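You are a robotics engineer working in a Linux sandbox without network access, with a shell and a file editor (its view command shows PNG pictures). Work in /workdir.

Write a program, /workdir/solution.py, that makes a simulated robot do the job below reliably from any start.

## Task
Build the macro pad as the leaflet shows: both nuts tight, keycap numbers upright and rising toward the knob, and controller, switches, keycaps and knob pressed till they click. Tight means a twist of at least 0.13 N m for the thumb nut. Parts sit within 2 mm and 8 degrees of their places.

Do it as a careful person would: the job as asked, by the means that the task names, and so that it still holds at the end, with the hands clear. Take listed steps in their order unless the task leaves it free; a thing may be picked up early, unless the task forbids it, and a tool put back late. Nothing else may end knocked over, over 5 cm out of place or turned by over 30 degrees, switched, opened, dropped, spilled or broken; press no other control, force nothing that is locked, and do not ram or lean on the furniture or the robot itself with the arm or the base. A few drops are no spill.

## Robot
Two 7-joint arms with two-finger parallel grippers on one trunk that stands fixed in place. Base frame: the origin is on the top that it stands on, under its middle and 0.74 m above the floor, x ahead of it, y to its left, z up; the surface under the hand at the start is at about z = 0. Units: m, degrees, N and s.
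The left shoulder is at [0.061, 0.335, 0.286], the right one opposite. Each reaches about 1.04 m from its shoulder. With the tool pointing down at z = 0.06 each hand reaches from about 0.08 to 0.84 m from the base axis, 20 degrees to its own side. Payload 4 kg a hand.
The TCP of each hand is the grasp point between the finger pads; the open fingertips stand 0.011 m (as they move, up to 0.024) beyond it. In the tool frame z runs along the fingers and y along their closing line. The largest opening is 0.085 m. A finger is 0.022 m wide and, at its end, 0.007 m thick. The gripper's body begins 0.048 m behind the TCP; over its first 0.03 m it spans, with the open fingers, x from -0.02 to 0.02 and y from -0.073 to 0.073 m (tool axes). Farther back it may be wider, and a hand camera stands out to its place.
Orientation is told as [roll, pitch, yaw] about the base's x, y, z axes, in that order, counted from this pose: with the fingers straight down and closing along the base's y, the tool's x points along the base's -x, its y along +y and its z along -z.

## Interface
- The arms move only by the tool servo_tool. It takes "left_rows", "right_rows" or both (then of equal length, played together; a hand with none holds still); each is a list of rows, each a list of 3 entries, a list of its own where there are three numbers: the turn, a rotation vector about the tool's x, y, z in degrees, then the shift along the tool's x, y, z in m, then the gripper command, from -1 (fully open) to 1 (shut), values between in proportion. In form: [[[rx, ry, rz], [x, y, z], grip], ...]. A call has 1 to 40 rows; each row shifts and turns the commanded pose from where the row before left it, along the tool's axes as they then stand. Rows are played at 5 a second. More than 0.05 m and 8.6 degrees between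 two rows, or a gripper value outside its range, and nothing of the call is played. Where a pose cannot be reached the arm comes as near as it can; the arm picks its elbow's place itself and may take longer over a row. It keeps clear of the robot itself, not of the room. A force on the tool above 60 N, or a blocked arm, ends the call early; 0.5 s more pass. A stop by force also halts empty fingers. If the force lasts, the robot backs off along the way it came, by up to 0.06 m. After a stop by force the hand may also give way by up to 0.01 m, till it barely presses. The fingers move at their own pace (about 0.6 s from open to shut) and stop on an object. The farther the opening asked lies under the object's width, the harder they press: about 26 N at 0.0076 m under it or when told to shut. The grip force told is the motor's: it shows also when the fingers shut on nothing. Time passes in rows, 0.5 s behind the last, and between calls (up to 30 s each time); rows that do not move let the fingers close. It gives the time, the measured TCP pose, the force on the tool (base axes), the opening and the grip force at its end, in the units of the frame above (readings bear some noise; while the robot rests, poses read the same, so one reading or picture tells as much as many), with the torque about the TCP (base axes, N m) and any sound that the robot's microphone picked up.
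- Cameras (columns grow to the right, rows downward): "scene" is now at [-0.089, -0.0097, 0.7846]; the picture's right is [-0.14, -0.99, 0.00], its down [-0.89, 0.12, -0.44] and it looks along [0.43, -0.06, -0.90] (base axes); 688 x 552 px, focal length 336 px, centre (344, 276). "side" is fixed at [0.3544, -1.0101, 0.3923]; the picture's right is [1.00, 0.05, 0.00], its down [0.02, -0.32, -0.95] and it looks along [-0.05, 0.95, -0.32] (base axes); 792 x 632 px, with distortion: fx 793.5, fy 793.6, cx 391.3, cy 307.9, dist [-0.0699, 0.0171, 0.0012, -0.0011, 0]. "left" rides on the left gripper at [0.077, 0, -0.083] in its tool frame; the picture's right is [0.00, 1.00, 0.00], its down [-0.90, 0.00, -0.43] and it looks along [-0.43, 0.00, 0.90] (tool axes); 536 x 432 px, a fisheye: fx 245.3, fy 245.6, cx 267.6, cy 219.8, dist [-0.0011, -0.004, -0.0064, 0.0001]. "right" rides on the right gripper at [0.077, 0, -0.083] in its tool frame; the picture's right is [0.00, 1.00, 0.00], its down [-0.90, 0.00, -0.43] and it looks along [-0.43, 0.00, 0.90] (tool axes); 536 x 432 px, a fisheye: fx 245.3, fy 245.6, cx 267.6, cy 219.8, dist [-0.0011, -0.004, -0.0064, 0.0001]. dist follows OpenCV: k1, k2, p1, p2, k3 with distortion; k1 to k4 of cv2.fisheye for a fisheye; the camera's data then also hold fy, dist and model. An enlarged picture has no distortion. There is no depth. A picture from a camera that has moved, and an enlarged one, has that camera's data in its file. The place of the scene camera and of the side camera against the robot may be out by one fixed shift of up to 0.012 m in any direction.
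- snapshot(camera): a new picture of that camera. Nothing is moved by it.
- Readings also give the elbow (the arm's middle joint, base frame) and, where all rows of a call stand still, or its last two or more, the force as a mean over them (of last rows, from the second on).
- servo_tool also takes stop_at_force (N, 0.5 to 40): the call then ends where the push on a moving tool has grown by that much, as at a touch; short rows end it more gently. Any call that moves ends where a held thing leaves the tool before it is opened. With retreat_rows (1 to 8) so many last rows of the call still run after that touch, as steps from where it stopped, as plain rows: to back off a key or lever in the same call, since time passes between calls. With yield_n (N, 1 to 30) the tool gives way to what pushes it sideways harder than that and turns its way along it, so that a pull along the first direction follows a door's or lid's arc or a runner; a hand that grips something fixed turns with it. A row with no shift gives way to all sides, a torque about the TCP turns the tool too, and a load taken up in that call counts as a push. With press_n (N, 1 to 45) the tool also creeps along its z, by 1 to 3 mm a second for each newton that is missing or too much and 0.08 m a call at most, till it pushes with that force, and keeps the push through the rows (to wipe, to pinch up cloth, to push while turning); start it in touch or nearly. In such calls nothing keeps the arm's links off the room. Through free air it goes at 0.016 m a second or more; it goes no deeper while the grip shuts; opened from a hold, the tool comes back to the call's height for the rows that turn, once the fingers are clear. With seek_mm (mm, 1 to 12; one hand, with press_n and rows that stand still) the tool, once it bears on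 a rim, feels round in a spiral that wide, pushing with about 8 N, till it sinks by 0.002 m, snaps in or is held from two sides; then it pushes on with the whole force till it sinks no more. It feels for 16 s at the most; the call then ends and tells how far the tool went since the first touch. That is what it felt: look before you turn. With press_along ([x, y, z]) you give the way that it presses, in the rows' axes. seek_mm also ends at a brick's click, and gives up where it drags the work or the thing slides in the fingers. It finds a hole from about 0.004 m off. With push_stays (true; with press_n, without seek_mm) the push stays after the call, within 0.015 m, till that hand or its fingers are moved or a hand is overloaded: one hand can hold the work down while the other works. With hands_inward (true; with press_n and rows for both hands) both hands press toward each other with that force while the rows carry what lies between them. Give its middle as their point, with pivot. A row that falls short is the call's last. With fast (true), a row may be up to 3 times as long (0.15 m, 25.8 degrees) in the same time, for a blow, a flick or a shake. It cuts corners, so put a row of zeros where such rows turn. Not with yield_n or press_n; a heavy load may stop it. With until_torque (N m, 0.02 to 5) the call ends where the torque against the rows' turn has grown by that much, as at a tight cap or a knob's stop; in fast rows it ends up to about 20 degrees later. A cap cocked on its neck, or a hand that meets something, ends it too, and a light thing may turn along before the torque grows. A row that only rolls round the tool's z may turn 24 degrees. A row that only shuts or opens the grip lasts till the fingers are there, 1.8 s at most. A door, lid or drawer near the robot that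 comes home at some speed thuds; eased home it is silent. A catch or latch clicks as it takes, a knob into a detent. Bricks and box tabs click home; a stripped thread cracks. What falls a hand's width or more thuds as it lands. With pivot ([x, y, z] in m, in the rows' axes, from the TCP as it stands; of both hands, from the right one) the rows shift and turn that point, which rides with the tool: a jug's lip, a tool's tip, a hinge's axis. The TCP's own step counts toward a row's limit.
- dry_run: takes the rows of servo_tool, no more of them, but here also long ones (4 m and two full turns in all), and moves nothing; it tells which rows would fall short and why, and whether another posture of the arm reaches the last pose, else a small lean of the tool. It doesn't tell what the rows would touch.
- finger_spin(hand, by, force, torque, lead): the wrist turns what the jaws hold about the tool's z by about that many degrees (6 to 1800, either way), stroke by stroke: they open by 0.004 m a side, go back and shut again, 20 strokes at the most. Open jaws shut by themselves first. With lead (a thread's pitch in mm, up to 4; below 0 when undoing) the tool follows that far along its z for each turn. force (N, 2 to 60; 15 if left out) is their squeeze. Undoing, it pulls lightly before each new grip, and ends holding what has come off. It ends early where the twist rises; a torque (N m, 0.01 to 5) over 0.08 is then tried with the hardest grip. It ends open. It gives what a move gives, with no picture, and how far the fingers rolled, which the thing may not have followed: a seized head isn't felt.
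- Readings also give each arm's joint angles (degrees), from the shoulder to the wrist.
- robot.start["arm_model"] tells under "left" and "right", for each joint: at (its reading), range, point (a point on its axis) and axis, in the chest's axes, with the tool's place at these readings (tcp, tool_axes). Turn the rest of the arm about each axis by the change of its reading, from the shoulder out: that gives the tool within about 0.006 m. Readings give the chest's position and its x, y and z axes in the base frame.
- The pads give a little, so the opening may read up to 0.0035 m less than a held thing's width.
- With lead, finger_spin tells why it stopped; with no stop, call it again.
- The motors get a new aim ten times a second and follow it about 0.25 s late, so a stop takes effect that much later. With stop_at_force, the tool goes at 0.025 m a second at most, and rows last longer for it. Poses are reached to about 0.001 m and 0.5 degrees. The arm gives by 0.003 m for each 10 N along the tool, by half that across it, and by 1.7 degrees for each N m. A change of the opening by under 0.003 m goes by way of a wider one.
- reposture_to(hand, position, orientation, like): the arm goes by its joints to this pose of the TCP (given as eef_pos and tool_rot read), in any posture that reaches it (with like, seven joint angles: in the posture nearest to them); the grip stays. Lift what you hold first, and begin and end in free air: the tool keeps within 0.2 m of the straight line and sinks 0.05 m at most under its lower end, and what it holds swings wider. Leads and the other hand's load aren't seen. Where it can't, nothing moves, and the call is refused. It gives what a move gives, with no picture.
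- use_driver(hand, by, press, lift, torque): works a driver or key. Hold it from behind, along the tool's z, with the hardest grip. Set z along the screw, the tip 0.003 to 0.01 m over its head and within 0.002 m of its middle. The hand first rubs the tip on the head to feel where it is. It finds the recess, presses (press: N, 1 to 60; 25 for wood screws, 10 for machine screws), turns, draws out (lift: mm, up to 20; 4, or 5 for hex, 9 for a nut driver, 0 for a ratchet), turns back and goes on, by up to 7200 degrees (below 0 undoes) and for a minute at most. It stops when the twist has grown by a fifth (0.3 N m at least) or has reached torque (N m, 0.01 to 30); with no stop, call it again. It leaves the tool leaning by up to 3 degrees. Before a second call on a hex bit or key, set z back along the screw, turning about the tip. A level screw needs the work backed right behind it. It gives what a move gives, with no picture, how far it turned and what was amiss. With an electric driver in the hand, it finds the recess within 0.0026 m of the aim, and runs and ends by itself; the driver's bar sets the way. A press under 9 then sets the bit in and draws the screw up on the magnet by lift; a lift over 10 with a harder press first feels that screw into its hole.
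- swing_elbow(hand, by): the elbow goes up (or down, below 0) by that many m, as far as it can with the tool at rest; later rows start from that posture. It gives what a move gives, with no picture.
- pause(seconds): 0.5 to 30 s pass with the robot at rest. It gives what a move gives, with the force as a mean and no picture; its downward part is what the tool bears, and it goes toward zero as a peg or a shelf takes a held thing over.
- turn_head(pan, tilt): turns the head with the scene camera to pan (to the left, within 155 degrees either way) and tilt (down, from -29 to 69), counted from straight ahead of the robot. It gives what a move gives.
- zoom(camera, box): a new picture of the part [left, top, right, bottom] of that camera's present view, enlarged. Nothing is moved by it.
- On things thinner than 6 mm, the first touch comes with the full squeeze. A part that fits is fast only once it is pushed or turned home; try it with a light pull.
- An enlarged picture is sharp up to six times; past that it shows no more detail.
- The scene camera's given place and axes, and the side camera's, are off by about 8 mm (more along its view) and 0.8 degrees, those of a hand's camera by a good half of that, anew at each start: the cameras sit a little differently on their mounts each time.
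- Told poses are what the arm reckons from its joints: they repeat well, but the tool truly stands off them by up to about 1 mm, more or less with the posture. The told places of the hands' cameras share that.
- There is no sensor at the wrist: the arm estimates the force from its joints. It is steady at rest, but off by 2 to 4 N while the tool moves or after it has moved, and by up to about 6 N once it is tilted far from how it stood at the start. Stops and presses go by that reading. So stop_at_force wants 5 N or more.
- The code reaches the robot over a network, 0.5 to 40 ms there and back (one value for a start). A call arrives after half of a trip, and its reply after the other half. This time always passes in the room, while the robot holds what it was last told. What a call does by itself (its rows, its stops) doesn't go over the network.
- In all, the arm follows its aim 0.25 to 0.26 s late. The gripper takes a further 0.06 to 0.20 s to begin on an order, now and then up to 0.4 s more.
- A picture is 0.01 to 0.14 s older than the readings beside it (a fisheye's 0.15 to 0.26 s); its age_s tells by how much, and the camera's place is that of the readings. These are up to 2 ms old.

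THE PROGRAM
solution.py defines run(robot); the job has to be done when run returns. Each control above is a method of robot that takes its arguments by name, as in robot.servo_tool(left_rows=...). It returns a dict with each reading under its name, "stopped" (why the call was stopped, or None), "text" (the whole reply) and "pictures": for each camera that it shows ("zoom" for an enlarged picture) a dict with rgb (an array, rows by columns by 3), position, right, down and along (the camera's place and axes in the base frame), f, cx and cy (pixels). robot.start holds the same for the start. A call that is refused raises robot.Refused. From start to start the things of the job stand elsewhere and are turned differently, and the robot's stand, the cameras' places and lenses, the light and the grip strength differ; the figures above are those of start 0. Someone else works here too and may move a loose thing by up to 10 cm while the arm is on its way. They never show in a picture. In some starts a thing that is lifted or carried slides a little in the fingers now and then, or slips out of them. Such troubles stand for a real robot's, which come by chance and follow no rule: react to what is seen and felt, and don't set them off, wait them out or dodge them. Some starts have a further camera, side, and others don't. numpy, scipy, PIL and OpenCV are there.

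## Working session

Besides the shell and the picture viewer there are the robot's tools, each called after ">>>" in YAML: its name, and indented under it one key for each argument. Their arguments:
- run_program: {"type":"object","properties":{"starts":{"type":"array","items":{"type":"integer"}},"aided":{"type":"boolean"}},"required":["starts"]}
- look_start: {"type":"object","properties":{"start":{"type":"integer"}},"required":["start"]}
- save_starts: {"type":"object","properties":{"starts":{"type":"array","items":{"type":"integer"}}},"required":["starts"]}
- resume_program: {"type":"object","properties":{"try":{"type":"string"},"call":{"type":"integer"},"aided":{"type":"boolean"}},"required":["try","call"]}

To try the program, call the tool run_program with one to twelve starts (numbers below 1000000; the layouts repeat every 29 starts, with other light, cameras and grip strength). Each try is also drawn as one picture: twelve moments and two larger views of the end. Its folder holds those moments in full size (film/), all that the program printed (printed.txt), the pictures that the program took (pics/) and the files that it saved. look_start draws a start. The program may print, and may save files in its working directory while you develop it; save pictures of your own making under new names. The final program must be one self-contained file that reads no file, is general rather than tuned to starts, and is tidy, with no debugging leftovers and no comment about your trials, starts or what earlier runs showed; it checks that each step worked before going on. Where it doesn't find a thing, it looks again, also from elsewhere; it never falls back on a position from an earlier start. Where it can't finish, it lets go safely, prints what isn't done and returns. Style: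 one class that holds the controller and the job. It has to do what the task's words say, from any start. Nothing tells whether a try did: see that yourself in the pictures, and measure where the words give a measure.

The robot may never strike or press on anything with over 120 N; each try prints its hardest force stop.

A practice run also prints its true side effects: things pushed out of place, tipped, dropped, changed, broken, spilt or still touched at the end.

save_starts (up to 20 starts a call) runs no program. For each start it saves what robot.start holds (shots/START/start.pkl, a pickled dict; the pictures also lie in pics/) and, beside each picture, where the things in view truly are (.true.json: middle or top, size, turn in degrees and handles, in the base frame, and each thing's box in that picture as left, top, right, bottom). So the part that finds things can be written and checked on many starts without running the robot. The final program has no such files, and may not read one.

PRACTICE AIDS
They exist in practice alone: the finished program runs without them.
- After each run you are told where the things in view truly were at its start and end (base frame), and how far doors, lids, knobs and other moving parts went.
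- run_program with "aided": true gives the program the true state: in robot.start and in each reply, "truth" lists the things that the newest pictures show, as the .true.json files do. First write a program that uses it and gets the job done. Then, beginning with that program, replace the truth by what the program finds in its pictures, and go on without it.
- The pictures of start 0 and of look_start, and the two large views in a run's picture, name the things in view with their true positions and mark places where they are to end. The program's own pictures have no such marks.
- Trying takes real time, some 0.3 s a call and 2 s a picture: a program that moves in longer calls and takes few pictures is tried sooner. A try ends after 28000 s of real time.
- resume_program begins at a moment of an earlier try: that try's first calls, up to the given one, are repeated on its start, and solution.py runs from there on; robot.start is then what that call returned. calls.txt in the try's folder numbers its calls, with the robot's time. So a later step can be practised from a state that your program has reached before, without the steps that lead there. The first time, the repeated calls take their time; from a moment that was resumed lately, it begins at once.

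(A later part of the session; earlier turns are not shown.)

```bash
cd /workdir && cat src/p0*.py src/p1*.py src/p2*.py
```

```text
"""Builds the macro pad: board, plate, nuts, controller, switches, keycaps and knob, in that order.

Every part is found by its colour, measured by fitting an edge model to hand camera pictures,
measured again in the fingers, and led to its seat by what the same camera sees of the seat.
Lengths are in m, but the shapes of the parts are written in mm.
"""
import itertools
from types import SimpleNamespace as Record

import cv2
import numpy as np
from scipy.spatial.transform import Rotation

MM = 0.001
UP = np.array([0.0, 0.0, 1.0])
TABLE_LOW, TABLE_HIGH = (-0.12, -0.85), (0.9, 0.85)  # the stretch of the base frame's x and y that is searched


# ---------------------------------------------------------------- poses (4 x 4 matrices)

def shift(x=0.0, y=0.0, z=0.0):
    pose = np.eye(4)
    pose[:3, 3] = x, y, z
    return pose


def turn(axis, degrees):
    i, j = {"x": (1, 2), "y": (2, 0), "z": (0, 1)}[axis]
    c, s = np.cos(np.radians(degrees)), np.sin(np.radians(degrees))
    pose = np.eye(4)
    pose[i, i], pose[i, j], pose[j, i], pose[j, j] = c, -s, s, c
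    return pose


def frame(axes, origin):
    pose = np.eye(4)
    pose[:3, :3], pose[:3, 3] = axes, origin
    return pose


def inverse(pose):
    return frame(pose[:3, :3].T, -pose[:3, :3].T @ pose[:3, 3])


def apply(pose, points):
    return np.asarray(points) @ pose[:3, :3].T + pose[:3, 3]


def moved(pose, step):
    """The pose shifted by step[:3] and turned about its own origin by the rotation vector step[3:]."""
    return frame(Rotation.from_rotvec(step[3:]).as_matrix() @ pose[:3, :3], pose[:3, 3] + step[:3])


def difference(pose, other):
    """The step that takes `other` to `pose`."""
    return np.r_[pose[:3, 3] - other[:3, 3], Rotation.from_matrix(pose[:3, :3] @ other[:3, :3].T).as_rotvec()]


def raised(pose, height):
    return shift(z=height) @ pose


def distance(pose, other):
    return float(np.linalg.norm(pose[:3, 3] - other[:3, 3]))


def angle(pose, other):
    return float(np.degrees(np.arccos(np.clip((np.sum(pose[:3, :3] * other[:3, :3]) - 1) / 2, -1, 1))))


def tilt(pose):
    return float(np.degrees(np.arccos(np.clip(pose[2, 2], -1, 1))))


def heading(pose):
    return float(np.degrees(np.arctan2(pose[1, 0], pose[0, 0])))


def unit(vectors):
    return vectors / np.maximum(np.linalg.norm(vectors, axis=-1, keepdims=True), 1e-12)


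# ---------------------------------------------------------------- shapes

def oblong(half_x, half_y, cut=0.0, at=(0, 0)):
    """Counterclockwise outline of a rectangle, with its corners cut off if asked."""
    x, y = half_x, half_y
    half = [(x, -y + cut), (x, y - cut), (x - cut, y), (-x + cut, y)] if cut else [(x, -y), (x, y)]
    return np.vstack([half, np.negative(half)]) + at


def ring(radius, at=(0, 0), sides=24, start=0.0):
    angles = np.radians(start) + np.arange(sides) * 2 * np.pi / sides
    return radius * np.c_[np.cos(angles), np.sin(angles)] + at


def solid(colour, lower, z0, z1, upper=None, edges="bst"):
    """A convex body between two outlines. The edges that show: bottom, top, and sharp or round sides."""
    low = np.c_[lower, np.full(len(lower), z0)] * MM
    high = np.c_[lower if upper is None else upper, np.full(len(lower), z1)] * MM
    low_next, high_next = np.roll(low, -1, 0), np.roll(high, -1, 0)
    sides = unit(np.cross(low_next - low, high - low))
    tops = np.tile(UP, (len(low), 1))
    kinds = {"b": (low, low_next, sides, -tops, False), "t": (high, high_next, sides, tops, False),
             "s": (low, high, sides, np.roll(sides, 1, 0), False), "r": (low, high, sides, np.roll(sides, 1, 0), True)}
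    planes = np.vstack([np.c_[sides, -np.sum(sides * low, 1)], [0, 0, 1, -z1 * MM], [0, 0, -1, z0 * MM]])
    return Record(colour=colour, lines=[kinds[kind] for kind in edges], planes=planes, corners=np.vstack([low, high]))


def block(x0, x1, y0, y1, top, bottom=0.0):
    """An upright box, given in m."""
    return solid(None, np.array([(x1, y0), (x1, y1), (x0, y1), (x0, y0)]) / MM, bottom / MM, top / MM, edges="t")


def mark(colour, outline, z, facing=1):
    """An outline drawn on a flat face, or the rim of a hole in it."""
    points = np.c_[outline, np.full(len(outline), z)] * MM
    normals = np.tile(UP * facing, (len(points), 1))
    return Record(colour=colour, lines=[(points, np.roll(points, -1, 0), normals, normals, False)],
                  planes=None, corners=points)


def placed(pieces, pose):
    """The pieces, moved by the pose."""
    axes, result = pose[:3, :3].T, []
    for piece in pieces:
        lines = [(apply(pose, starts), apply(pose, ends), firsts @ axes, seconds @ axes, rounded)
                 for starts, ends, firsts, seconds, rounded in piece.lines]
        result.append(Record(colour=piece.colour, lines=lines, corners=apply(pose, piece.corners),
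                             planes=None if piece.planes is None else piece.planes @ inverse(pose)))
    return result


def edge_model(pieces, spacing):
    """Points along the pieces' edges, each with its direction and the normals of the faces beside it."""
    rows = []
    for piece in pieces:
        for starts, ends, firsts, seconds, rounded in piece.lines:
            lengths = np.linalg.norm(ends - starts, axis=1)
            counts = np.maximum(1, (lengths / (spacing * MM) + 0.37).astype(int))
            line = np.repeat(np.arange(len(counts)), counts)
            share = (np.arange(len(line)) - (np.cumsum(counts) - counts)[line] + 0.5) / counts[line]
            steps = (ends - starts)[line]
            rows.append(np.c_[starts[line] + share[:, None] * steps, unit(steps), firsts[line], seconds[line],
                              np.full(len(line), rounded)])
    rows = np.vstack(rows)
    bodies = [piece for piece in pieces if piece.planes is not None]
    return Record(pieces=pieces, points=rows[:, :3], along=rows[:, 3:6], first=rows[:, 6:9], second=rows[:, 9:12],
                  rounded=rows[:, 12] > 0, planes=np.vstack([body.planes for body in bodies]),
                  starts=np.cumsum([0] + [len(body.planes) for body in bodies[:-1]]),
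                  corners=np.vstack([body.corners for body in bodies]))


def hidden(model, points, eye):
    """Which points the model's bodies hide from the eye (all in the model's frame)."""
    outside = points @ model.planes[:, :3].T + model.planes[:, 3] + 0.04 * MM
    rate = (eye - points) @ model.planes[:, :3].T
    crossing = -outside / np.where(np.abs(rate) < 1e-12, 1e-12, rate)
    enter = np.maximum.reduceat(np.where(rate < 0, crossing, 0.0), model.starts, axis=1)
    leave = np.minimum.reduceat(np.where(rate >= 0, crossing, 1.0), model.starts, axis=1)
    return (enter < leave).any(1)


def gaps(model, points):
    """About how far each point lies outside the model's bodies."""
    outside = points @ model.planes[:, :3].T + model.planes[:, 3]
    return np.maximum.reduceat(outside, model.starts, axis=1).min(1)

# ---------------------------------------------------------------- the kit
# The pad's frame: x toward the knob, y away from the yellow stripe, z up from the table.

KEYS = [(-47.625 + 19.05 * i, y) for i, y in enumerate((-6, -2, 3, 6, 3, -2))]
STUDS = [(-76, 5), (76, 5)]
CAP_COLOURS = ("red", "orange", "yellow", "green", "blue", "purple")
BOARD_LEVEL, PLATE_LEVEL, PLATE_TOP = 17.0, 18.6, 23.6


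def base_shape():
    pieces = [solid("dark", oblong(131, 30, 0.8), 0, 9.5, edges="t"),
              mark("yellow", oblong(126.5, 2.2, at=(0, -26.5)), 10)]
    for x, y in ((-119, 16), (0, 17), (119, 16)):
        pieces += [solid("yellow", ring(3.55, (x, side * y), 6, 30), 10, 17) for side in (-1, 1)]
    for at in STUDS:
        pieces += [solid("yellow", ring(5.55, at, 6, 30), 10, 17), solid("grey", ring(2.5, at, 16), 17, 33, edges="r"),
                   solid("grey", ring(2.5, at, 16), 33, 34, ring(1.6, at, 16), edges="t")]
    return edge_model(pieces, 1.0)


def board_shape():
    pieces = [solid("green", oblong(126, 22), 0, 1.6)]
    pieces += [mark(None, ring(2.85, at, 16), 1.6) for at in STUDS + KEYS]
    pieces += [solid("dark", oblong(2.15, 17.2, at=(-112 + x, 0)), 1.6, 6.6) for x in (-7.62, 7.62)]
    pieces += [solid("grey", oblong(6, 6, at=(112, 0)), 1.6, 8.1), solid("grey", ring(3, (112, 0)), 8.1, 21, edges="r"),
               solid("grey", ring(3, (112, 0)), 21, 21.8, ring(2, (112, 0)), edges="t")]
    return edge_model(pieces, 1.0)


def plate_shape():
    pieces = [solid("grey", oblong(87, 22), 0, 5)]
    pieces += [mark("wood", oblong(7.1, 7.1, at=at), 5) for at in KEYS]
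    pieces += [mark("wood", ring(2.8, at, 16), 5) for at in STUDS]
    return edge_model(pieces, 1.0)


def nut_shape():
    return edge_model([solid("yellow", ring(9, sides=32), 0.3, 11.7, edges="brt"),
                       mark(None, ring(2.5, sides=16), 12), mark(None, ring(2.5, sides=16), 0, -1)], 0.7)


def controller_shape():
    pieces = [solid("blue", oblong(9, 16.45), 6.4, 8), solid("dark", oblong(3.5, 3.5, at=(0, -3)), 8, 9),
              solid("grey", oblong(4.4, 3.45, 0.7, at=(0, 13.9)), 8, 11, edges="bt")]
    for x in (-7.62, 7.62):
        pieces += [solid("dark", oblong(1.25, 15.25, at=(x, 0)), 4, 6.4, edges="b"),
                   solid(None, oblong(0.4, 14.4, at=(x, 0)), 0, 4, edges="")]
        pieces += [mark(None, oblong(0.42, 0.42, at=(x, 2.54 * (i - 5.5))), 8.9) for i in range(12)]
    return edge_model(pieces, 0.7)


def switch_shape():
    return edge_model([solid("dark", ring(2, sides=12), -7.7, -4.9, edges="br"),
                       solid("dark", oblong(6.4, 6.4), -4.9, 0, oblong(6.95, 6.95), edges="bs"),
                       solid("grey", oblong(7.8, 7.8, 0.7), 0, 1, edges="bt"),
                       solid("grey", oblong(6.95, 6.95, 0.55), 1, 6.5, oblong(5.8, 5.8, 0.55), edges="bt"),
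                       mark("red", oblong(3, 3), 6.6),
                       solid("red", oblong(2.04, 0.67), 6.6, 10.25, edges="st"),
                       solid("red", oblong(0.67, 2.04), 6.6, 10.25, edges="st")], 0.6)


def keycap_shape(colour):
    return edge_model([solid(colour, oblong(9, 9, 0.6), 0, 11.7, oblong(7.4, 7.4, 0.6))], 0.6)


def knob_shape():
    return edge_model([solid("grey", ring(10, sides=32), 0, 15, edges="brt")], 0.7)


def finger_reach(opening):
    """How far the fingertips stand beyond the TCP at this opening."""
    return np.sqrt((59.4 * MM) ** 2 - (opening / 2 - 4.9 * MM) ** 2) - 35.1 * MM


def pads_shape(opening):
    """The two finger pads in the tool's frame."""
    arc = np.radians([0, 30, 60, 90])
    corner = np.c_[7.4 + 3.6 * np.cos(arc), 3.6 * np.sin(arc) - 3.6]
    outline = np.vstack([(11, -37.2), corner, corner[::-1] * (-1, 1), (-11, -37.2)])
    pad = [solid(None, outline, 0, 1.57, edges="bt"), solid(None, outline, 1.57, 6.6, edges="")]
    for side in (-1, 1):
        pad += placed([mark(None, oblong(3.3, 18, at=(-3.3 * side, -19.2)), 11)], turn("y", 90 * side))
    place = shift(y=-opening / 2, z=finger_reach(opening)) @ turn("x", 90)
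    return edge_model(placed(pad, place) + placed(pad, turn("z", 180) @ place), 0.8)


def fingers_shape(opening):
    """The two fingers as plain blocks in the tool's frame: the pads and their thicker backs."""
    inner, tip = opening / 2, finger_reach(opening)
    finger = [block(-0.011, 0.011, inner, inner + 0.007, tip, tip - 0.038),
              block(-0.008, 0.008, inner, inner + 0.014, tip - 0.007, tip - 0.038),
              block(-0.016, 0.016, inner + 0.003, inner + 0.04, tip - 0.038, -0.08)]
    return edge_model(finger + placed(finger, turn("z", 180)), 2.0)


def make_part(name, model, colours, area, lies, likeness, sides, band, lowest, seats, entry, slack, **more):
    """What the robot knows of a kind of part (mm and degrees).

    colours, area: how it shows from above. lies: how it can rest, as (heading of the tilt's axis, tilt).
    likeness: the turn after which its shape is the same. sides: the headings across which it may be gripped,
    each with half the width and half the length of the face. band: the heights between which the pads hold it.
    lowest: how low on it the fingertips may be. entry: how far above its seat it first meets it.
    slack: how far above its seat it may be let go.
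    """
    restings = [turn("x", by) @ turn("z", -about) for about, by in lies]
    restings = [raised(pose, -apply(pose, model.corners)[:, 2].min()) for pose in restings]
    low, high = model.corners.min(0), model.corners.max(0)
    return Record(**{"long": False, "round": False, "legend": False, "clear": 0.55, "faint": 0.35, "started": (entry - 2) * MM, **more}, name=name, model=model, colours=colours,
                  area=area, restings=restings, likeness=likeness, sides=sides, band=np.multiply(band, MM),
                  lowest=lowest * MM, middle=(low + high) / 2, radius=np.linalg.norm(high - low) / 2,
                  seats=[shift(*np.multiply(seat, MM)) for seat in seats], entry=entry * MM, slack=slack * MM)


def make_kit():
    return Record(
        base=make_part("base", base_shape(), ("dark", "yellow"), 15700, [(0, 0)], 360,
                       [(90, 30, 12)], (1, 10), 1, [], 0, 0, long=True),
        board=make_part("board", board_shape(), ("green",), 11000, [(0, 0)], 360,
                        [(90, 22, 30)], (0, 1.6), -4, [(0, 0, BOARD_LEVEL)], 17, 9, long=True),
        plate=make_part("plate", plate_shape(), ("grey",), 7600, [(0, 0)], 360,
                        [(90, 22, 30)], (0, 5), 0.8, [(0, 0, PLATE_LEVEL)], 15.4, 8, long=True),
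        nut=make_part("nut", nut_shape(), ("yellow",), 260, [(0, 0), (0, 90)], 15,
                      [(by, 9, 1) for by in range(0, 180, 15)], (0.6, 11.4), 2.5,
                      [(*at, PLATE_TOP) for at in STUDS], 10.4, 0, round=True, started=11.5 * MM),
        controller=make_part("controller", controller_shape(), ("blue",), 480,
                             [(0, 0), (0, 180), (90, 101), (270, 101)], 360,
                             [(0, 9, 15)], (4.5, 8), 4, [(-112, 0, BOARD_LEVEL + 2.6)], 4, 1.5),
        switch=make_part("switch", switch_shape(), ("grey", "red"), 250,
                         [(0, by) for by in (0, 31.3, 74, 110, 136)], 90,
                         [(0, 7.8, 7), (90, 7.8, 7)], (0, 1), -2.2, [(*at, PLATE_TOP) for at in KEYS], 8, 3.5),
        caps=[make_part(f"keycap F{i + 1}", keycap_shape(colour), (colour,), 330, [(0, 0), (0, 97.8), (0, 180)], 90,
                        [(0, 9, 7), (90, 9, 7)], (1, 11.7), 2, [(*KEYS[i], PLATE_TOP + 6)], 5, 1, legend=True)
              for i, colour in enumerate(CAP_COLOURS)],
        knob=make_part("knob", knob_shape(), ("grey",), 300, [(0, 0), (0, 90), (0, 180)], 15,
                       [(by, 10, 1) for by in range(0, 180, 15)], (1, 14), 3,
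                       [(112, 0, BOARD_LEVEL + 10)], 12, 1, round=True))
```

```bash
cd /workdir && cat src/p3a*.py src/p3b*.py
```

```text
# ---------------------------------------------------------------- pictures and model fitting

def make_view(picture, pose=None):
    """A pinhole picture with its camera pose (x right, y down, z along) and a smoothed copy."""
    if pose is None:
        pose = camera_pose(picture)
    rgb = np.ascontiguousarray(picture["rgb"][:, :, :3])
    tone = cv2.GaussianBlur(rgb.astype(np.float32), (0, 0), 0.9)
    return Record(rgb=rgb, tone=tone, pose=pose, f=picture["f"], covers=[],
                  centre=np.array([picture["cx"], picture["cy"]]) - 0.5, size=np.array(rgb.shape[1::-1]))


def camera_pose(picture):
    axes = np.array([picture["right"], picture["down"], picture["along"]], float).T
    return frame(Rotation.from_matrix(axes).as_matrix(), picture["position"])


def project(view, points):
    seen = apply(inverse(view.pose), points)
    return seen[..., :2] / np.maximum(seen[..., 2:], 1e-3) * view.f + view.centre


def on_level(view, pixels, z):
    """Where the pixels' rays meet the level plane at height z."""
    flat = (np.asarray(pixels, float) - view.centre) / view.f
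    rays = np.concatenate([flat, np.ones_like(flat[..., :1])], -1) @ view.pose[:3, :3].T
    return view.pose[:3, 3] + rays * (z - view.pose[2, 3]) / np.minimum(rays[..., 2:], -0.05)


def sample(image, pixels):
    pixels = pixels.astype(np.float32)
    return cv2.remap(image, pixels[..., 0], pixels[..., 1], cv2.INTER_LINEAR, borderMode=cv2.BORDER_REPLICATE)


def visible_edges(model, pose, view, most=700):
    """The edge points that the view should show: their indices, pixels and normals in the picture."""
    eye = apply(inverse(pose), view.pose[:3, 3])
    sight = unit(eye - model.points)
    first, second = np.sum(sight * model.first, 1), np.sum(sight * model.second, 1)
    shown = np.where(model.rounded, first * second < 0, np.maximum(first, second) > 0.03)
    pixels = project(view, apply(pose, model.points))
    shown &= ((pixels > 4) & (pixels < view.size - 5)).all(1) & (np.abs(np.sum(sight * model.along, 1)) < 0.97)
    index = np.flatnonzero(shown)
    index = index[np.linspace(0, len(index) - 1, min(len(index), most)).astype(int)]
    index = index[~hidden(model, model.points[index], eye)]
    for cover, place in view.covers:
        back = inverse(place)
        index = index[~hidden(cover, apply(back @ pose, model.points[index]), apply(back, view.pose[:3, 3]))]
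    ahead = project(view, apply(pose, model.points[index] + 0.1 * MM * model.along[index]))
    along = unit(ahead - pixels[index])
    return index, pixels[index], np.c_[-along[:, 1], along[:, 0]]


def nearest_edges(view, pixels, normals, reach):
    """For each point the offset along its normal to the likeliest edge in the picture, and its clearness."""
    steps = np.arange(-int(2.5 * reach) - 3, int(2.5 * reach) + 4)
    line = pixels[:, None] + steps[None, :, None] * normals[:, None]
    side = 1.5 * np.c_[normals[:, 1], -normals[:, 0]][:, None]
    profile = sum(sample(view.tone, line + k * side) for k in (-1, 0, 1)) / 3
    slope = np.linalg.norm(profile[:, 2:] - profile[:, :-2], axis=2) / 2
    before, peak, after = slope[:, :-2], slope[:, 1:-1], slope[:, 2:]
    offset = steps[2:-2] + np.clip((after - before) / (2 * np.maximum(2 * peak - before - after, 1e-6)), -0.5, 0.5)
    faint = 0.045 * (profile[:, 2:-2].mean(2) + 25)
    clear = np.where((peak >= before) & (peak > after), peak ** 2 / (peak ** 2 + faint ** 2), 0.0)
    best = np.argmax(clear * np.exp(-0.5 * (offset / reach) ** 2), axis=1)
    rows = np.arange(len(pixels))
    return offset[rows, best], clear[rows, best]


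def edge_terms(model, pose, view, reach, most=700):
    """Offsets to the picture's edges, their weights, and how they change with a step of the pose."""
    index, pixels, normals = visible_edges(model, pose, view, most)
    if not len(index):
        return np.zeros(0), np.zeros(0), np.zeros((0, 6)), np.zeros((0, 3))
    offset, clear = nearest_edges(view, pixels, normals, reach)
    points = apply(pose, model.points[index])
    seen = apply(inverse(view.pose), points)
    slope = np.c_[normals, -np.sum(normals * seen[:, :2], 1) / seen[:, 2]] * view.f / seen[:, 2:]
    slope = slope @ view.pose[:3, :3].T
    weight = clear * np.exp(-0.5 * (offset / reach) ** 2)
    return offset, weight, np.c_[slope, np.cross(points - pose[:3, 3], slope)], points


def fit(model, pose, views, leeway, reaches=(8, 5, 3, 2, 1.3), axes=np.eye(3)):
    """Pulls the model onto the views' edges. `leeway` is how far off it may be: along the axes (mm) and about them."""
    prior, spread = pose, np.r_[np.multiply(leeway[:3], MM), np.radians(leeway[3:])]
    scaled = np.kron(np.eye(2), axes) / spread
    stiffness = scaled @ scaled.T
    for reach in reaches:
        for _ in range(4):
            matrix, pull = stiffness.copy(), stiffness @ difference(prior, pose)
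            for view in views:
                offset, weight, slopes, _ = edge_terms(model, pose, view, reach)
                weight = weight / (4 * reach ** 2)
                matrix += slopes.T @ (slopes * weight[:, None])
                pull += slopes.T @ (offset * weight)
            step = np.linalg.solve(matrix, pull)
            pose = moved(pose, step)
            if np.abs(step[:3]).max() < 0.01 * MM * reach and np.abs(step[3:]).max() < 0.0005 * reach:
                break
    return pose


def match(model, pose, views, reach=1.5, most=700):
    """The share of the model's visible edges that the views bear out."""
    weights = np.concatenate([edge_terms(model, pose, view, reach, most)[1] for view in views])
    return float(weights.sum() / max(len(weights), 40))



# ---------------------------------------------------------------- finding parts by colour
# A tint is log(red / green), log(green / blue) and a little of log(green), less that of the table's wood.

TINTS = {"wood": (0, 0, 0), "brown": (0.11, 0.12, -0.08), "grey": (-0.16, -0.27, 0.04), "dark": (-0.19, -0.3, -0.14),
         "red": (0.66, -0.08, -0.12), "orange": (0.4, 0.4, -0.06), "yellow": (0.05, 0.74, -0.02),
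         "green": (-0.76, 0.13, -0.04), "blue": (-0.42, -0.68, -0.08), "purple": (0.15, -0.7, -0.09)}


def add_tints(view):
    logs = np.log(view.tone + 5)
    tint = np.dstack([logs[..., 0] - logs[..., 1], logs[..., 1] - logs[..., 2], 0.18 * logs[..., 1]])
    few = np.ascontiguousarray(tint[::4, ::4])
    woody = (np.abs(few[..., :2] - (0.2, 0.35)) < (0.17, 0.24)).all(2)
    wood = np.zeros_like(few) + (np.median(few[woody], 0) if woody.any() else np.float32([0.15, 0.28, 0.8]))
    for limit, blur in ((0.14, 20), (0.1, 12), (0.07, 8)):
        near = (np.linalg.norm((few - wood)[..., :2], axis=2) < limit).astype(np.float32)
        total = cv2.GaussianBlur(few * near[..., None], (0, 0), blur) + 0.01 * wood
        wood = total / (cv2.GaussianBlur(near, (0, 0), blur)[..., None] + 0.01)
    view.tint = tint - cv2.resize(wood, tuple(view.size))
    return view


def unlike(tint, colour):
    """From 0 where the tint is that of the colour to 1 where it is quite another."""
    wanted = np.float32(TINTS[colour])
    return np.minimum(np.linalg.norm(tint - wanted, axis=-1) / (0.22 + 0.5 * np.linalg.norm(wanted[:2])), 1)


def gain(tint, colour):
    """How much better the colour explains the tint than the bare table does."""
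    return np.minimum(unlike(tint, "wood"), unlike(tint, "brown")) - unlike(tint, colour)


def ground_plan(view, level, cell):
    """The view's tints as from straight above, on a grid of places, and which of these the view shows."""
    seen = on_level(view, np.array([(0, 0), (0, 1), (1, 0), (1, 1)]) * view.size, level)
    low, high = (np.clip(bound, TABLE_LOW, TABLE_HIGH) for bound in (seen.min(0)[:2], seen.max(0)[:2]))
    x, y = np.meshgrid(*(np.arange(a, b + 2 * cell, cell) for a, b in zip(low, high)), indexing="ij")
    places = np.dstack([x, y, np.full_like(x, level)])
    pixels = project(view, places)
    return Record(places=places, tint=sample(view.tint, pixels), shown=((pixels > 0) & (pixels < view.size - 1)).all(2))


def spots(part, view):
    """Places with a patch of the part's colours and size, each with a score and a heading, the best first."""
    cell = 3 * MM if part.long else 1.5 * MM
    plan = ground_plan(view, 0.01, cell)
    gains = np.max([gain(plan.tint, colour) for colour in part.colours], axis=0) * plan.shown
    gains = np.maximum(gains, 0).astype(np.float32)
    half = np.abs(part.model.corners[:, :2]).max(0) if part.long else np.full(2, np.sqrt(part.area) / 2 * MM)
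    steps = np.arange(-int(1.1 * half[0] / cell) - 8, int(1.1 * half[0] / cell) + 9) * cell
    grid = np.stack(np.meshgrid(steps, steps, indexing="ij"), -1)
    headings, scores = range(0, 180, 3) if part.long else [0], []
    for by in headings:
        beyond = (np.abs(grid @ turn("z", by)[:2, :2]) - half).max(2)
        inner, border = beyond < -1 * MM, (beyond > 3.5 * MM) & (beyond < 10 * MM)
        kernel = inner / inner.sum() - border / border.sum()
        scores.append(cv2.filter2D(gains, -1, kernel.astype(np.float32), borderType=cv2.BORDER_CONSTANT))
    best, which = np.max(scores, 0), np.argmax(scores, 0)
    best *= cv2.erode(np.uint8(plan.shown), np.ones((19, 19), np.uint8), borderValue=0)
    peaks = (best == cv2.dilate(best, np.ones((15, 15), np.uint8))) & (best > 0.13)
    found = [Record(place=plan.places[i, j], score=float(best[i, j]), heading=headings[which[i, j]])
             for i, j in zip(*np.nonzero(peaks))]
    return sorted(found, key=lambda spot: -spot.score)


def window(view, point, half, count):
    """A square part of the view round a point, `half` m to each side, with its gain for each colour."""
    scale = count / 2 / (half * view.f / apply(inverse(view.pose), point)[2])
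    corner = project(view, point) - count / 2 / scale
    tint = cv2.warpAffine(view.tint, np.c_[scale * np.eye(2), -scale * corner], (count, count))
    return Record(pose=view.pose, f=view.f * scale, centre=(view.centre - corner) * scale, count=count,
                  gains=[gain(tint, colour) for colour in TINTS])


def paint(model, pose, view, shape):
    """The number of the colour that the model would show at each pixel; -1 where it has none."""
    canvas = np.full(shape, -1, np.int32)
    eye = apply(inverse(pose), view.pose[:3, 3])
    for piece in sorted((p for p in model.pieces if p.colour), key=lambda p: -abs(p.corners[:, 2].mean() - eye[2])):
        outline = cv2.convexHull(np.int32(8 * project(view, apply(pose, piece.corners))))
        cv2.fillConvexPoly(canvas, outline, list(TINTS).index(piece.colour), cv2.LINE_8, 3)
    return canvas


def colour_fit(part, pose, patch, margin):
    """The pose, slid by up to `margin` pixels to where the part's colours fit the window best, and how well."""
    inner = Record(pose=patch.pose, f=patch.f, centre=patch.centre - margin)
    canvas = paint(part.model, pose, inner, (patch.count - 2 * margin,) * 2)
    scores = np.zeros((2 * margin + 1,) * 2, np.float32)
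    for number in np.unique(canvas[canvas >= 0]):
        scores += cv2.matchTemplate(patch.gains[number], np.float32(canvas == number), cv2.TM_CCORR)
    _, total, _, at = cv2.minMaxLoc(scores)
    middle = apply(pose, part.middle)
    slid = on_level(patch, project(patch, middle) + at - margin, middle[2])
    return Record(pose=shift(*(slid - middle)) @ pose, total=total, share=total / max(np.sum(canvas >= 0), 1))


def recognise(part, spot, wide, close):
    """The part's pose at the spot, from a wide and a close view, and how well the edges bear it out."""
    room = (0.025 if part.long else 0.012)
    patch = window(wide, spot.place, part.radius + room, 200 if part.long else 80)
    margin = int(patch.count / 2 * 0.7 * room / (part.radius + room))
    guesses = []
    for resting in part.restings:
        level = abs(resting[2, 2]) > 0.99
        for by in (0, 180) if part.long else range(0, part.likeness if level else 360, 15):
            pose = raised(turn("z", spot.heading + by) @ resting, 0.008 * part.long)
            middle = apply(pose, part.middle)
            place = on_level(wide, project(wide, spot.place), middle[2])
            guesses.append(colour_fit(part, shift(*(place - middle)) @ pose, patch, margin))
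    guesses.sort(key=lambda guess: -guess.total)
    results = []
    for guess in guesses[:8]:
        leeway = (20, 20, 10, 10, 10, 10) if part.long else (5, 5, 6, 4, 4, 15)
        pose = fit(part.model, guess.pose, [close], leeway, (14, 8, 5, 3, 2, 1.3))
        colours = colour_fit(part, pose, patch, 1)
        edges = match(part.model, pose, [close])
        results.append(Record(pose=pose, edges=edges, colours=colours.share,
                              score=edges + colours.total / max(guesses[0].total, 1)))
    return max(results, key=lambda result: result.score)


def read_legend(pose, view):
    """The keycap's pose turned so that its x runs along the writing, and by how much that way wins."""
    steps = np.arange(-5.9, 6, 0.2)
    x, y = np.meshgrid(steps, steps)
    top = np.dstack([x, y, np.full_like(x, 11.7)]) * MM
    letter = (x > -4.35) & (y > -2.43) & (y < 3.24) & ((x < -3.1) | (x < -0.15) & ((y > 2.25) | (abs(y - 0.08) < 0.46)))
    letter = cv2.GaussianBlur(np.float32(letter), (0, 0), 1)[12:50, 4:31]
    scores = []
    for by in range(0, 360, 90):
        face = sample(view.tone, project(view, apply(pose @ turn("z", by), top)))
        ink = np.linalg.norm(face - np.median(face, axis=(0, 1)), axis=2).astype(np.float32)
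        scores.append(cv2.matchTemplate(ink[8:54, :35], letter, cv2.TM_CCOEFF_NORMED).max())
    return pose @ turn("z", 90 * np.argmax(scores)), float(np.diff(np.sort(scores))[-1])


def measure_room(view):
    """Walls, the leaflet and other tall things, as solids, from a view of the whole table."""
    plan = ground_plan(view, 0, 4 * MM)
    x, y = plan.places[..., 0], plan.places[..., 1]
    wood = cv2.morphologyEx(np.uint8((unlike(plan.tint, "wood") < 0.55) & plan.shown), cv2.MORPH_OPEN, np.ones((3, 3)))
    lefts, backs = np.where(wood, y, 0).max(1), np.where(wood, x, 0).max(0)
    left, back = np.percentile(lefts[lefts > 0], 60), np.percentile(backs[backs > 0], 70)
    tall = (wood == 0) & (x > 0.42) & (x < back - 0.02) & (y < left - 0.02) & plan.shown
    tall = cv2.morphologyEx(np.uint8(tall), cv2.MORPH_OPEN, np.ones((22, 22)), borderValue=0)
    count, numbers = cv2.connectedComponents(tall)
    lean = turn("z", -90) @ turn("x", 60)
    sheet = edge_model(placed([solid(None, oblong(213, 152, at=(0, 152)), -2, 0, edges="t")], lean), 4)
    wedge = solid(None, oblong(90, 213, at=(90, 0)), 0, 263, oblong(14, 213, at=(166, 0)))
    solids = [block(-1, 2, left, left + 1, 2), block(back, back + 1, -2, 2, 2)]
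    for number in range(1, count):
        patch = numbers == number
        front = patch & (x < x[patch].min() + 0.07)
        starts = [shift(x[patch].min() + ahead, (y[front].min() + y[front].max()) / 2) for ahead in (0, 0.025, 0.05)]
        poses = [fit(sheet, start, [view], (30, 30, 1, 0.3, 0.3, 10), (12, 8, 5, 3, 2, 1.3)) for start in starts]
        pose = max(poses, key=lambda pose: match(sheet, pose, [view]))
        if match(sheet, pose, [view]) > 0.7:
            solids += placed([wedge], pose)
        else:
            solids.append(block(x[patch].min(), back, y[patch].min(), y[patch].max(), 0.3))
    return solids
```

```bash
cd /workdir && cat src/p4*.py src/p6a*.py
```

```text
# ---------------------------------------------------------------- the arms

HANDS = ("left", "right")
SIDE = {"left": 1, "right": -1}
UPPER_ARM, FOREARM, WRIST_TO_TCP = 0.4208, 0.3143, 0.3095
JOINT_SIGNS = {"left": np.array([-1, 1, 1, 1, 1, 1, 1]), "right": np.array([1, 1, -1, 1, -1, 1, -1])}
JOINT_LOW = np.array([-170, -120, -170, 14, -170, -112, -168])
JOINT_HIGH = np.array([170, 120, 170, 141, 170, 112, 168])
POINTING_DOWN = turn("y", 180)
FULL_OPENING = 0.085
PARKED = np.array([0, -5, 0, 50, 0, 105, 90.0])
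CAMERA = frame(np.array([[0, -0.9026, -0.4304], [1, 0, 0], [0, -0.4304, 0.9026]]), [0.077, 0, -0.083])
TRAVEL_HEIGHT = 0.1
SEARCH_PLACES = [(0.15, 0.48), (0.15, 0.18), (0.4, 0.45), (0.4, 0.15), (0.0, 0.5), (0.0, 0.16), (0.6, 0.42),
                 (0.15, -0.48), (0.15, -0.18), (0.4, -0.45), (0.4, -0.15), (0.0, -0.5), (0.0, -0.16), (0.6, -0.42)]


def shoulder(hand):
    return np.array([0.06, 0.33 * SIDE[hand], 0.2858])


def skeleton(hand, joints):
    """Elbow, wrist and tool pose at these joint angles."""
    q = joints * JOINT_SIGNS[hand]
    elbow = shift(*shoulder(hand)) @ turn("z", q[0]) @ turn("y", q[1]) @ shift(z=UPPER_ARM)
    wrist = elbow @ turn("z", q[2]) @ turn("y", q[3]) @ shift(z=FOREARM)
    tool = wrist @ turn("z", q[4]) @ turn("y", q[5]) @ turn("z", q[6] + 180) @ shift(z=WRIST_TO_TCP)
    return elbow[:3, 3], wrist[:3, 3], tool


def ball_angles(axes, share):
    """Turns about z, y and z that give the axes: the way with the smaller turns, the last weighed by `share`."""
    first = np.degrees(np.arctan2(axes[1, 2], axes[0, 2]))
    second = np.degrees(np.arccos(np.clip(axes[2, 2], -1, 1)))
    third = np.degrees(np.arctan2(axes[2, 1], -axes[2, 0]))
    if (1 - share) * abs(first) + share * abs(third) > 90:
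        return first - np.copysign(180, first), -second, third - np.copysign(180, third)
    return first, second, third


def posture(hand, tool, swivel):
    """Joint angles for the tool pose, with the elbow swung inward by `swivel` degrees; None if out of range."""
    span = tool[:3, 3] - WRIST_TO_TCP * tool[:3, 2] - shoulder(hand)
    length = np.linalg.norm(span)
    bend = (length ** 2 - UPPER_ARM ** 2 - FOREARM ** 2) / (2 * UPPER_ARM * FOREARM)
    if abs(bend) >= 1:
        return None
    bend = np.degrees(np.arccos(bend))
    lift = np.degrees(np.arccos((length ** 2 + UPPER_ARM ** 2 - FOREARM ** 2) / (2 * length * UPPER_ARM)))
    upper = (turn("z", np.degrees(np.arctan2(span[1], span[0]))) @ turn("y", np.degrees(np.arccos(span[2] / length)))
             @ turn("z", swivel * SIDE[hand]) @ turn("y", -lift))
    rest = inverse(upper @ turn("y", bend)) @ tool @ turn("z", 180)
    joints = np.r_[ball_angles(upper, 0.5), bend, ball_angles(rest, 0.0)] * JOINT_SIGNS[hand]
    return joints if (joints > JOINT_LOW).all() and (joints < JOINT_HIGH).all() else None


def robot_solids():
    """The mast with its foot and bracket, and the arms' fixed columns."""
    return [solid(None, ring(49, sides=12), 0, 45), solid(None, ring(40, sides=12), 45, 300),
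            block(0, 0.074, -0.021, 0.021, 0.117, 0.087),
            solid(None, ring(25, (-20, 0), 8), 110, 850, ring(70, (-150, 0), 8))] + [
        solid(None, ring(48, shoulder(hand)[:2] / MM, 12), 0, 340) for hand in HANDS]


def hand_balls(opening):
    """Balls (x, y, z, radius) in the tool's frame that fill the hand; the first four are the fingertips."""
    tip, balls = finger_reach(opening), []
    for side in (-1, 1):
        balls[:0] = [(x, side * (opening / 2 + 0.005), tip - 0.008, 0.008) for x in (-0.005, 0.005)]
        balls += [(0, side * (opening / 2 + 0.014), -0.022, 0.016), (0, side * (0.043 + 0.1 * opening), -0.052, 0.021),
                  (0.045, side * 0.025, -0.17, 0.024)]
    return np.array(balls + [(0, 0, -0.06, 0.025), (0, 0, -0.105, 0.038), (0, 0, -0.145, 0.044), (0, 0, -0.195, 0.044),
                             (0, 0, -0.25, 0.044), (0.083, 0, -0.098, 0.018), (0.055, 0, -0.115, 0.012)])


def arm_balls(hand, joints):
    """Balls in the base frame that fill the arm from the elbow's side of the shoulder to the wrist."""
    elbow, wrist, _ = skeleton(hand, joints)
    upper = np.linspace(shoulder(hand), elbow, 6)[2:]
    return np.vstack([np.c_[upper, np.full(4, 0.062)], np.c_[np.linspace(elbow, wrist, 5)[1:], np.full(4, 0.058)]])


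def upright_tool(place, yaw, lean=0.0):
    """The tool pointing down at a place, its camera toward `yaw`; a lean above zero lifts the camera."""
    return shift(*place) @ turn("z", yaw + 180) @ POINTING_DOWN @ turn("y", lean)


def grasps(part, pose, for_seat):
    """Ways to grip the part where it lies: the tool's pose, the part's width, the lean and how well it is held."""
    support = 0.0 if part.long else max(apply(pose, part.model.corners)[:, 2].min(), 0.0)
    across, deep = np.meshgrid(np.arange(-8, 8.1, 2) * MM, np.arange(-12, 6.1, 0.4) * MM, indexing="ij")
    for by, half_width, half_length in part.sides:
        face = pose @ turn("z", by)
        if abs(face[2, 0]) > (0.4 if part.long else 0.15):
            continue
        tip, length = finger_reach(2 * half_width * MM), min(half_length, 11) * MM
        centre = apply(face, [0, 0, part.band.mean()])
        band = apply(face, [(0, y, z) for y in np.linspace(-length, length, 7) for z in np.linspace(*part.band, 5)])
        for yaw in (heading(face) - 90, heading(face) + 90):
            level = upright_tool(centre, yaw)
            own = np.degrees(np.arctan2(-pose[:3, 2] @ level[:3, 0], -pose[:3, 2] @ level[:3, 2]))
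            leans = {round(own + more) for more in (0, 10, -10, 20, -20, 31, -31, 42, -42)} if for_seat else set()
            for lean in sorted(leans or {0, 15, -15, 30, -25, 45, 55}):
                if not -36 <= lean <= 58:
                    continue
                start = upright_tool(centre, yaw, lean) @ shift(z=-tip)
                offsets = np.stack([across, np.zeros_like(across), deep], -1)
                corners = apply(start, offsets[..., None, :] + [(-0.011, 0, tip), (0.011, 0, tip)])
                free = corners[..., 2].min(-1) > support + 0.7 * MM
                if for_seat:
                    free &= apply(inverse(pose), corners)[..., 2].min(-1) > part.lowest
                inside = apply(inverse(start), band) - offsets[..., None, :]
                bite = np.minimum(0.011 - np.abs(inside[..., 0]), tip - inside[..., 2])
                holds = np.clip(bite / (3 * MM), 0, 1).mean(-1) * free
                for i, j in enumerate(np.argmax(holds + 0.001 * free * deep / MM, axis=1)):
                    if holds[i, j] > 0.03:
                        yield Record(tool=start @ shift(*offsets[i, j]), width=2 * half_width * MM, lean=lean,
                                     kind=(by, yaw, lean), hold=holds[i, j], offset=across[i, j], slant=lean - own)


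def crowding(part, pose, tool, opening, view):
    """The share of the fingers' room that the view shows taken up by something other than the part."""
    tip = finger_reach(opening)
    points = apply(tool, [(x, side * (opening / 2 + y * MM), tip - z * MM) for side in (-1, 1)
                          for x in np.linspace(-0.012, 0.012, 7) for y, z in ((0, 0), (4, 0), (8, 0), (15, 8))])
    back = inverse(pose)
    points = points[~hidden(part.model, apply(back, points + 2 * (points - view.pose[:3, 3]) * 0.2),
                            apply(back, view.pose[:3, 3]))]
    tints = sample(view.tint, project(view, points)[None])[0] if len(points) else np.zeros((0, 3))
    taken = np.where(unlike(tints, "brown") < 0.5, 0.4, 1.0) * (unlike(tints, "wood") > 0.55)
    return float(taken.sum() / 56)


class MacroPadBuilder:
    """Controls the robot and does the job."""

    def __init__(self, robot):
        self.robot, self.reading, self.kit = robot, robot.start, make_kit()
        self.aim = {hand: self.tool(hand) for hand in HANDS}
        self.opening = dict.fromkeys(HANDS, FULL_OPENING)
        self.lenses = {hand: robot.start["pictures"][hand] for hand in HANDS} if "pictures" in robot.start and "left" in robot.start["pictures"] else None
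        self.mount = {hand: np.eye(4) for hand in HANDS}
        self.held = dict.fromkeys(HANDS)
        self.at_rest = True
        self.furniture = [block(-1, 2, 0.4, 2, 2), block(0.68, 2, -2, 2, 2), block(0.45, 2, -2, 2, 0.2)]
        self.scene_error = np.eye(4)
        self.room = self.pad = self.assembly = None
        self.fitted, self.surveys, self.visited = [], [], []
        self.update_room()

    # ------------------------------------------------------------ readings and plain moves

    def call(self, control, **arguments):
        reply = getattr(self.robot, control)(**arguments)
        dev.called(self, control, arguments, reply)  #dev
        if "left_eef_pos" in reply:
            self.reading = reply
        return reply

    def tool(self, hand):
        axes = Rotation.from_euler("xyz", self.reading[f"{hand}_tool_rot"], degrees=True).as_matrix()
        return frame(axes, self.reading[f"{hand}_eef_pos"]) @ POINTING_DOWN

    def joints(self, hand):
        return np.array(self.reading[f"{hand}_joint angles"])

    def width(self, hand):
        return self.reading[f"{hand}_width"]

    def glide(self, hand, goal, speed=0.12, **options):
        """Moves the tool along a straight line; tells why it stopped early, if it did."""
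        start, grip = self.aim[hand], 1 - 2 * self.opening[hand] / FULL_OPENING
        step = difference(goal, start)
        count = int(np.clip(np.ceil(max(np.linalg.norm(step[:3]) * 5 / speed, angle(goal, start) / 7)), 1, 40))
        rows = []
        for i in range(count):
            back = moved(start, step * i / count)[:3, :3].T / count
            rows.append([np.degrees(back @ step[3:]).tolist(), (back @ step[:3]).tolist(), float(grip)])
        stopped = self.call("servo_tool", **{f"{hand}_rows": rows}, **options)["stopped"]
        self.aim[hand], self.at_rest = self.tool(hand) if stopped else goal, False
        return stopped

    def nudge(self, hand, goal):
        """Moves the tool until its readings, which friction keeps a little off the aim, agree with the goal."""
        self.glide(hand, goal, 0.05)
        for _ in range(3):
            error = difference(goal, self.tool(hand))
            if np.linalg.norm(error[:2]) < 0.45 * MM and abs(error[2]) < MM and np.linalg.norm(error[3:]) < 0.007:
                break
            self.glide(hand, moved(goal, 0.7 * error))
            self.aim[hand] = goal

    def set_opening(self, hand, opening):
        self.opening[hand] = min(opening, FULL_OPENING)
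        self.glide(hand, self.aim[hand])

    def reposture(self, hand, goal, joints):
        turned = Rotation.from_matrix((goal @ POINTING_DOWN)[:3, :3]).as_euler("xyz", degrees=True)
        stopped = self.call("reposture_to", hand=hand, position=goal[:3, 3].tolist(), orientation=turned.tolist(),
                            like=joints.tolist())["stopped"]
        self.aim[hand], self.at_rest = self.tool(hand) if stopped else goal, False
        return stopped

    # ------------------------------------------------------------ keeping clear of things

    def update_room(self):
        self.room = edge_model(robot_solids() + placed(self.furniture, self.scene_error), 1000)

    def clearance(self, hand, joints, tool, opening, load=None):
        """The least gap between the arm, with what it holds, and the room."""
        balls = hand_balls(opening)
        balls[:, :3] = apply(tool, balls[:, :3])
        body = balls[4:]
        least = np.min(body[2:, 2] - body[2:, 3]) - 0.012
        balls = np.vstack([balls, arm_balls(hand, joints)])
        if load is not None:
            corners = apply(tool @ load.pose, load.part.model.corners[:8])
            balls = np.vstack([balls, np.c_[corners, np.zeros(8)]])
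        return min(least, np.min(gaps(self.room, balls[:, :3]) - balls[:, 3]))

    def column(self, hand, bottom, opening, rise, load=None):
        """A way down to a tool pose: from travelling height along the tool, and the last `rise` straight down."""
        near = raised(bottom, rise)
        top = near @ shift(z=max(TRAVEL_HEIGHT - near[2, 3], 0) / near[2, 2])
        best = None
        for swivel in (0, 15, -15, 30, -30, 50):
            poses = (bottom, near, top) if rise else (top,)
            ways = [posture(hand, pose, swivel) for pose in poses]
            if any(way is None for way in ways) or np.ptp(ways, axis=0).max() > 40:
                continue
            gap = min(self.clearance(hand, way, pose, opening, load) for way, pose in zip(ways, poses))
            strain = np.max(np.maximum(JOINT_LOW + 10 - ways, ways - (JOINT_HIGH - 10)), initial=0) / 10
            cost = (0.006 * abs(swivel) + 40 * max(0.02 - gap, 0) + 0.4 * strain + 0.02 * max(22 - abs(ways[0][5]), 0))
            if gap > 0.002 and (best is None or cost < best.cost):
                best = Record(hand=hand, bottom=bottom, near=near, top=top, joints=ways[-1], cost=cost, gap=gap)
            if best is not None and best.cost < 0.1:
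                break
        return best

    def path_is_clear(self, hand, start, end):
        opening, load = self.width(hand), self.held[hand]
        gaps_, heights = [], []
        for joints in np.linspace(start, end, int(np.abs(end - start).max() / 6) + 3):
            tool = skeleton(hand, joints)[2]
            gaps_.append(self.clearance(hand, joints, tool, opening, load))
            ends = [(0, 0, 0.024)] if load is None else apply(load.pose, load.part.model.corners[:8])
            heights.append(apply(tool, ends)[:, 2].min())
        return (min(gaps_) >= min(gaps_[0] - 0.003, gaps_[-1] - 0.003, 0.015)
                and min(heights) >= min(heights[0] - 0.004, heights[-1] - 0.004, 0.065))

    def travel(self, hand, goal, joints):
        """Takes the arm through free air to a posture, by a detour where the direct way is not clear."""
        start = self.joints(hand)
        if np.abs(joints - start).max() < 8 and distance(goal, self.aim[hand]) < 0.06:
            return self.glide(hand, goal) is None
        chance = np.random.default_rng(0)
        detours = [None] + [np.clip((start + joints) / 2 + [0, -10, 0, 0, 0, 5, 0] + chance.normal(size=7)
                                    * [30, 15, 8, 20, 10, 15, 60] * (0.2 + i / 150), JOINT_LOW, JOINT_HIGH)
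                            for i in range(300)]
        refusals = 0
        for via in detours:
            legs = [self.joints(hand), joints] if via is None else [self.joints(hand), via, joints]
            if all(self.path_is_clear(hand, *leg) for leg in zip(legs, legs[1:])):
                try:
                    if via is not None and self.reposture(hand, skeleton(hand, via)[2], via):
                        return False
                    return self.reposture(hand, goal, joints) is None
                except self.robot.Refused as refusal:
                    dev.note("refused", np.round(joints), via, refusal)  #dev
                    refusals += 1
                    if refusals == 3:
                        break
        dev.note("no path", np.round(start), np.round(joints))  #dev
        return False

    def is_parked(self, hand):
        return self.tool(hand)[2, 3] > 0.55

    def park(self, hand):
        if not (self.is_parked(hand) or self.travel(hand, skeleton(hand, PARKED)[2], PARKED) or self.is_parked(hand)):
            raise RuntimeError(f"the {hand} arm finds no way to its parking place")

    def enter(self, column):
        """Goes to the top of a column, with the other arm out of the way."""
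        self.park(HANDS[column.hand == "left"])
        return self.travel(column.hand, column.top, column.joints)

    def leave(self, hand, rise=0.025):
        """Goes straight up, and on along the tool to travelling height."""
        near = raised(self.aim[hand], rise)
        top = near @ shift(z=max(TRAVEL_HEIGHT - near[2, 3], 0) / near[2, 2])
        if tilt(near) < 175:
            self.glide(hand, near, 0.08)
        self.glide(hand, top)

    def effort(self, column):
        """What it costs to get to a column and work there."""
        return column.cost + 0.002 * np.abs(column.joints - self.joints(column.hand)).max()
```

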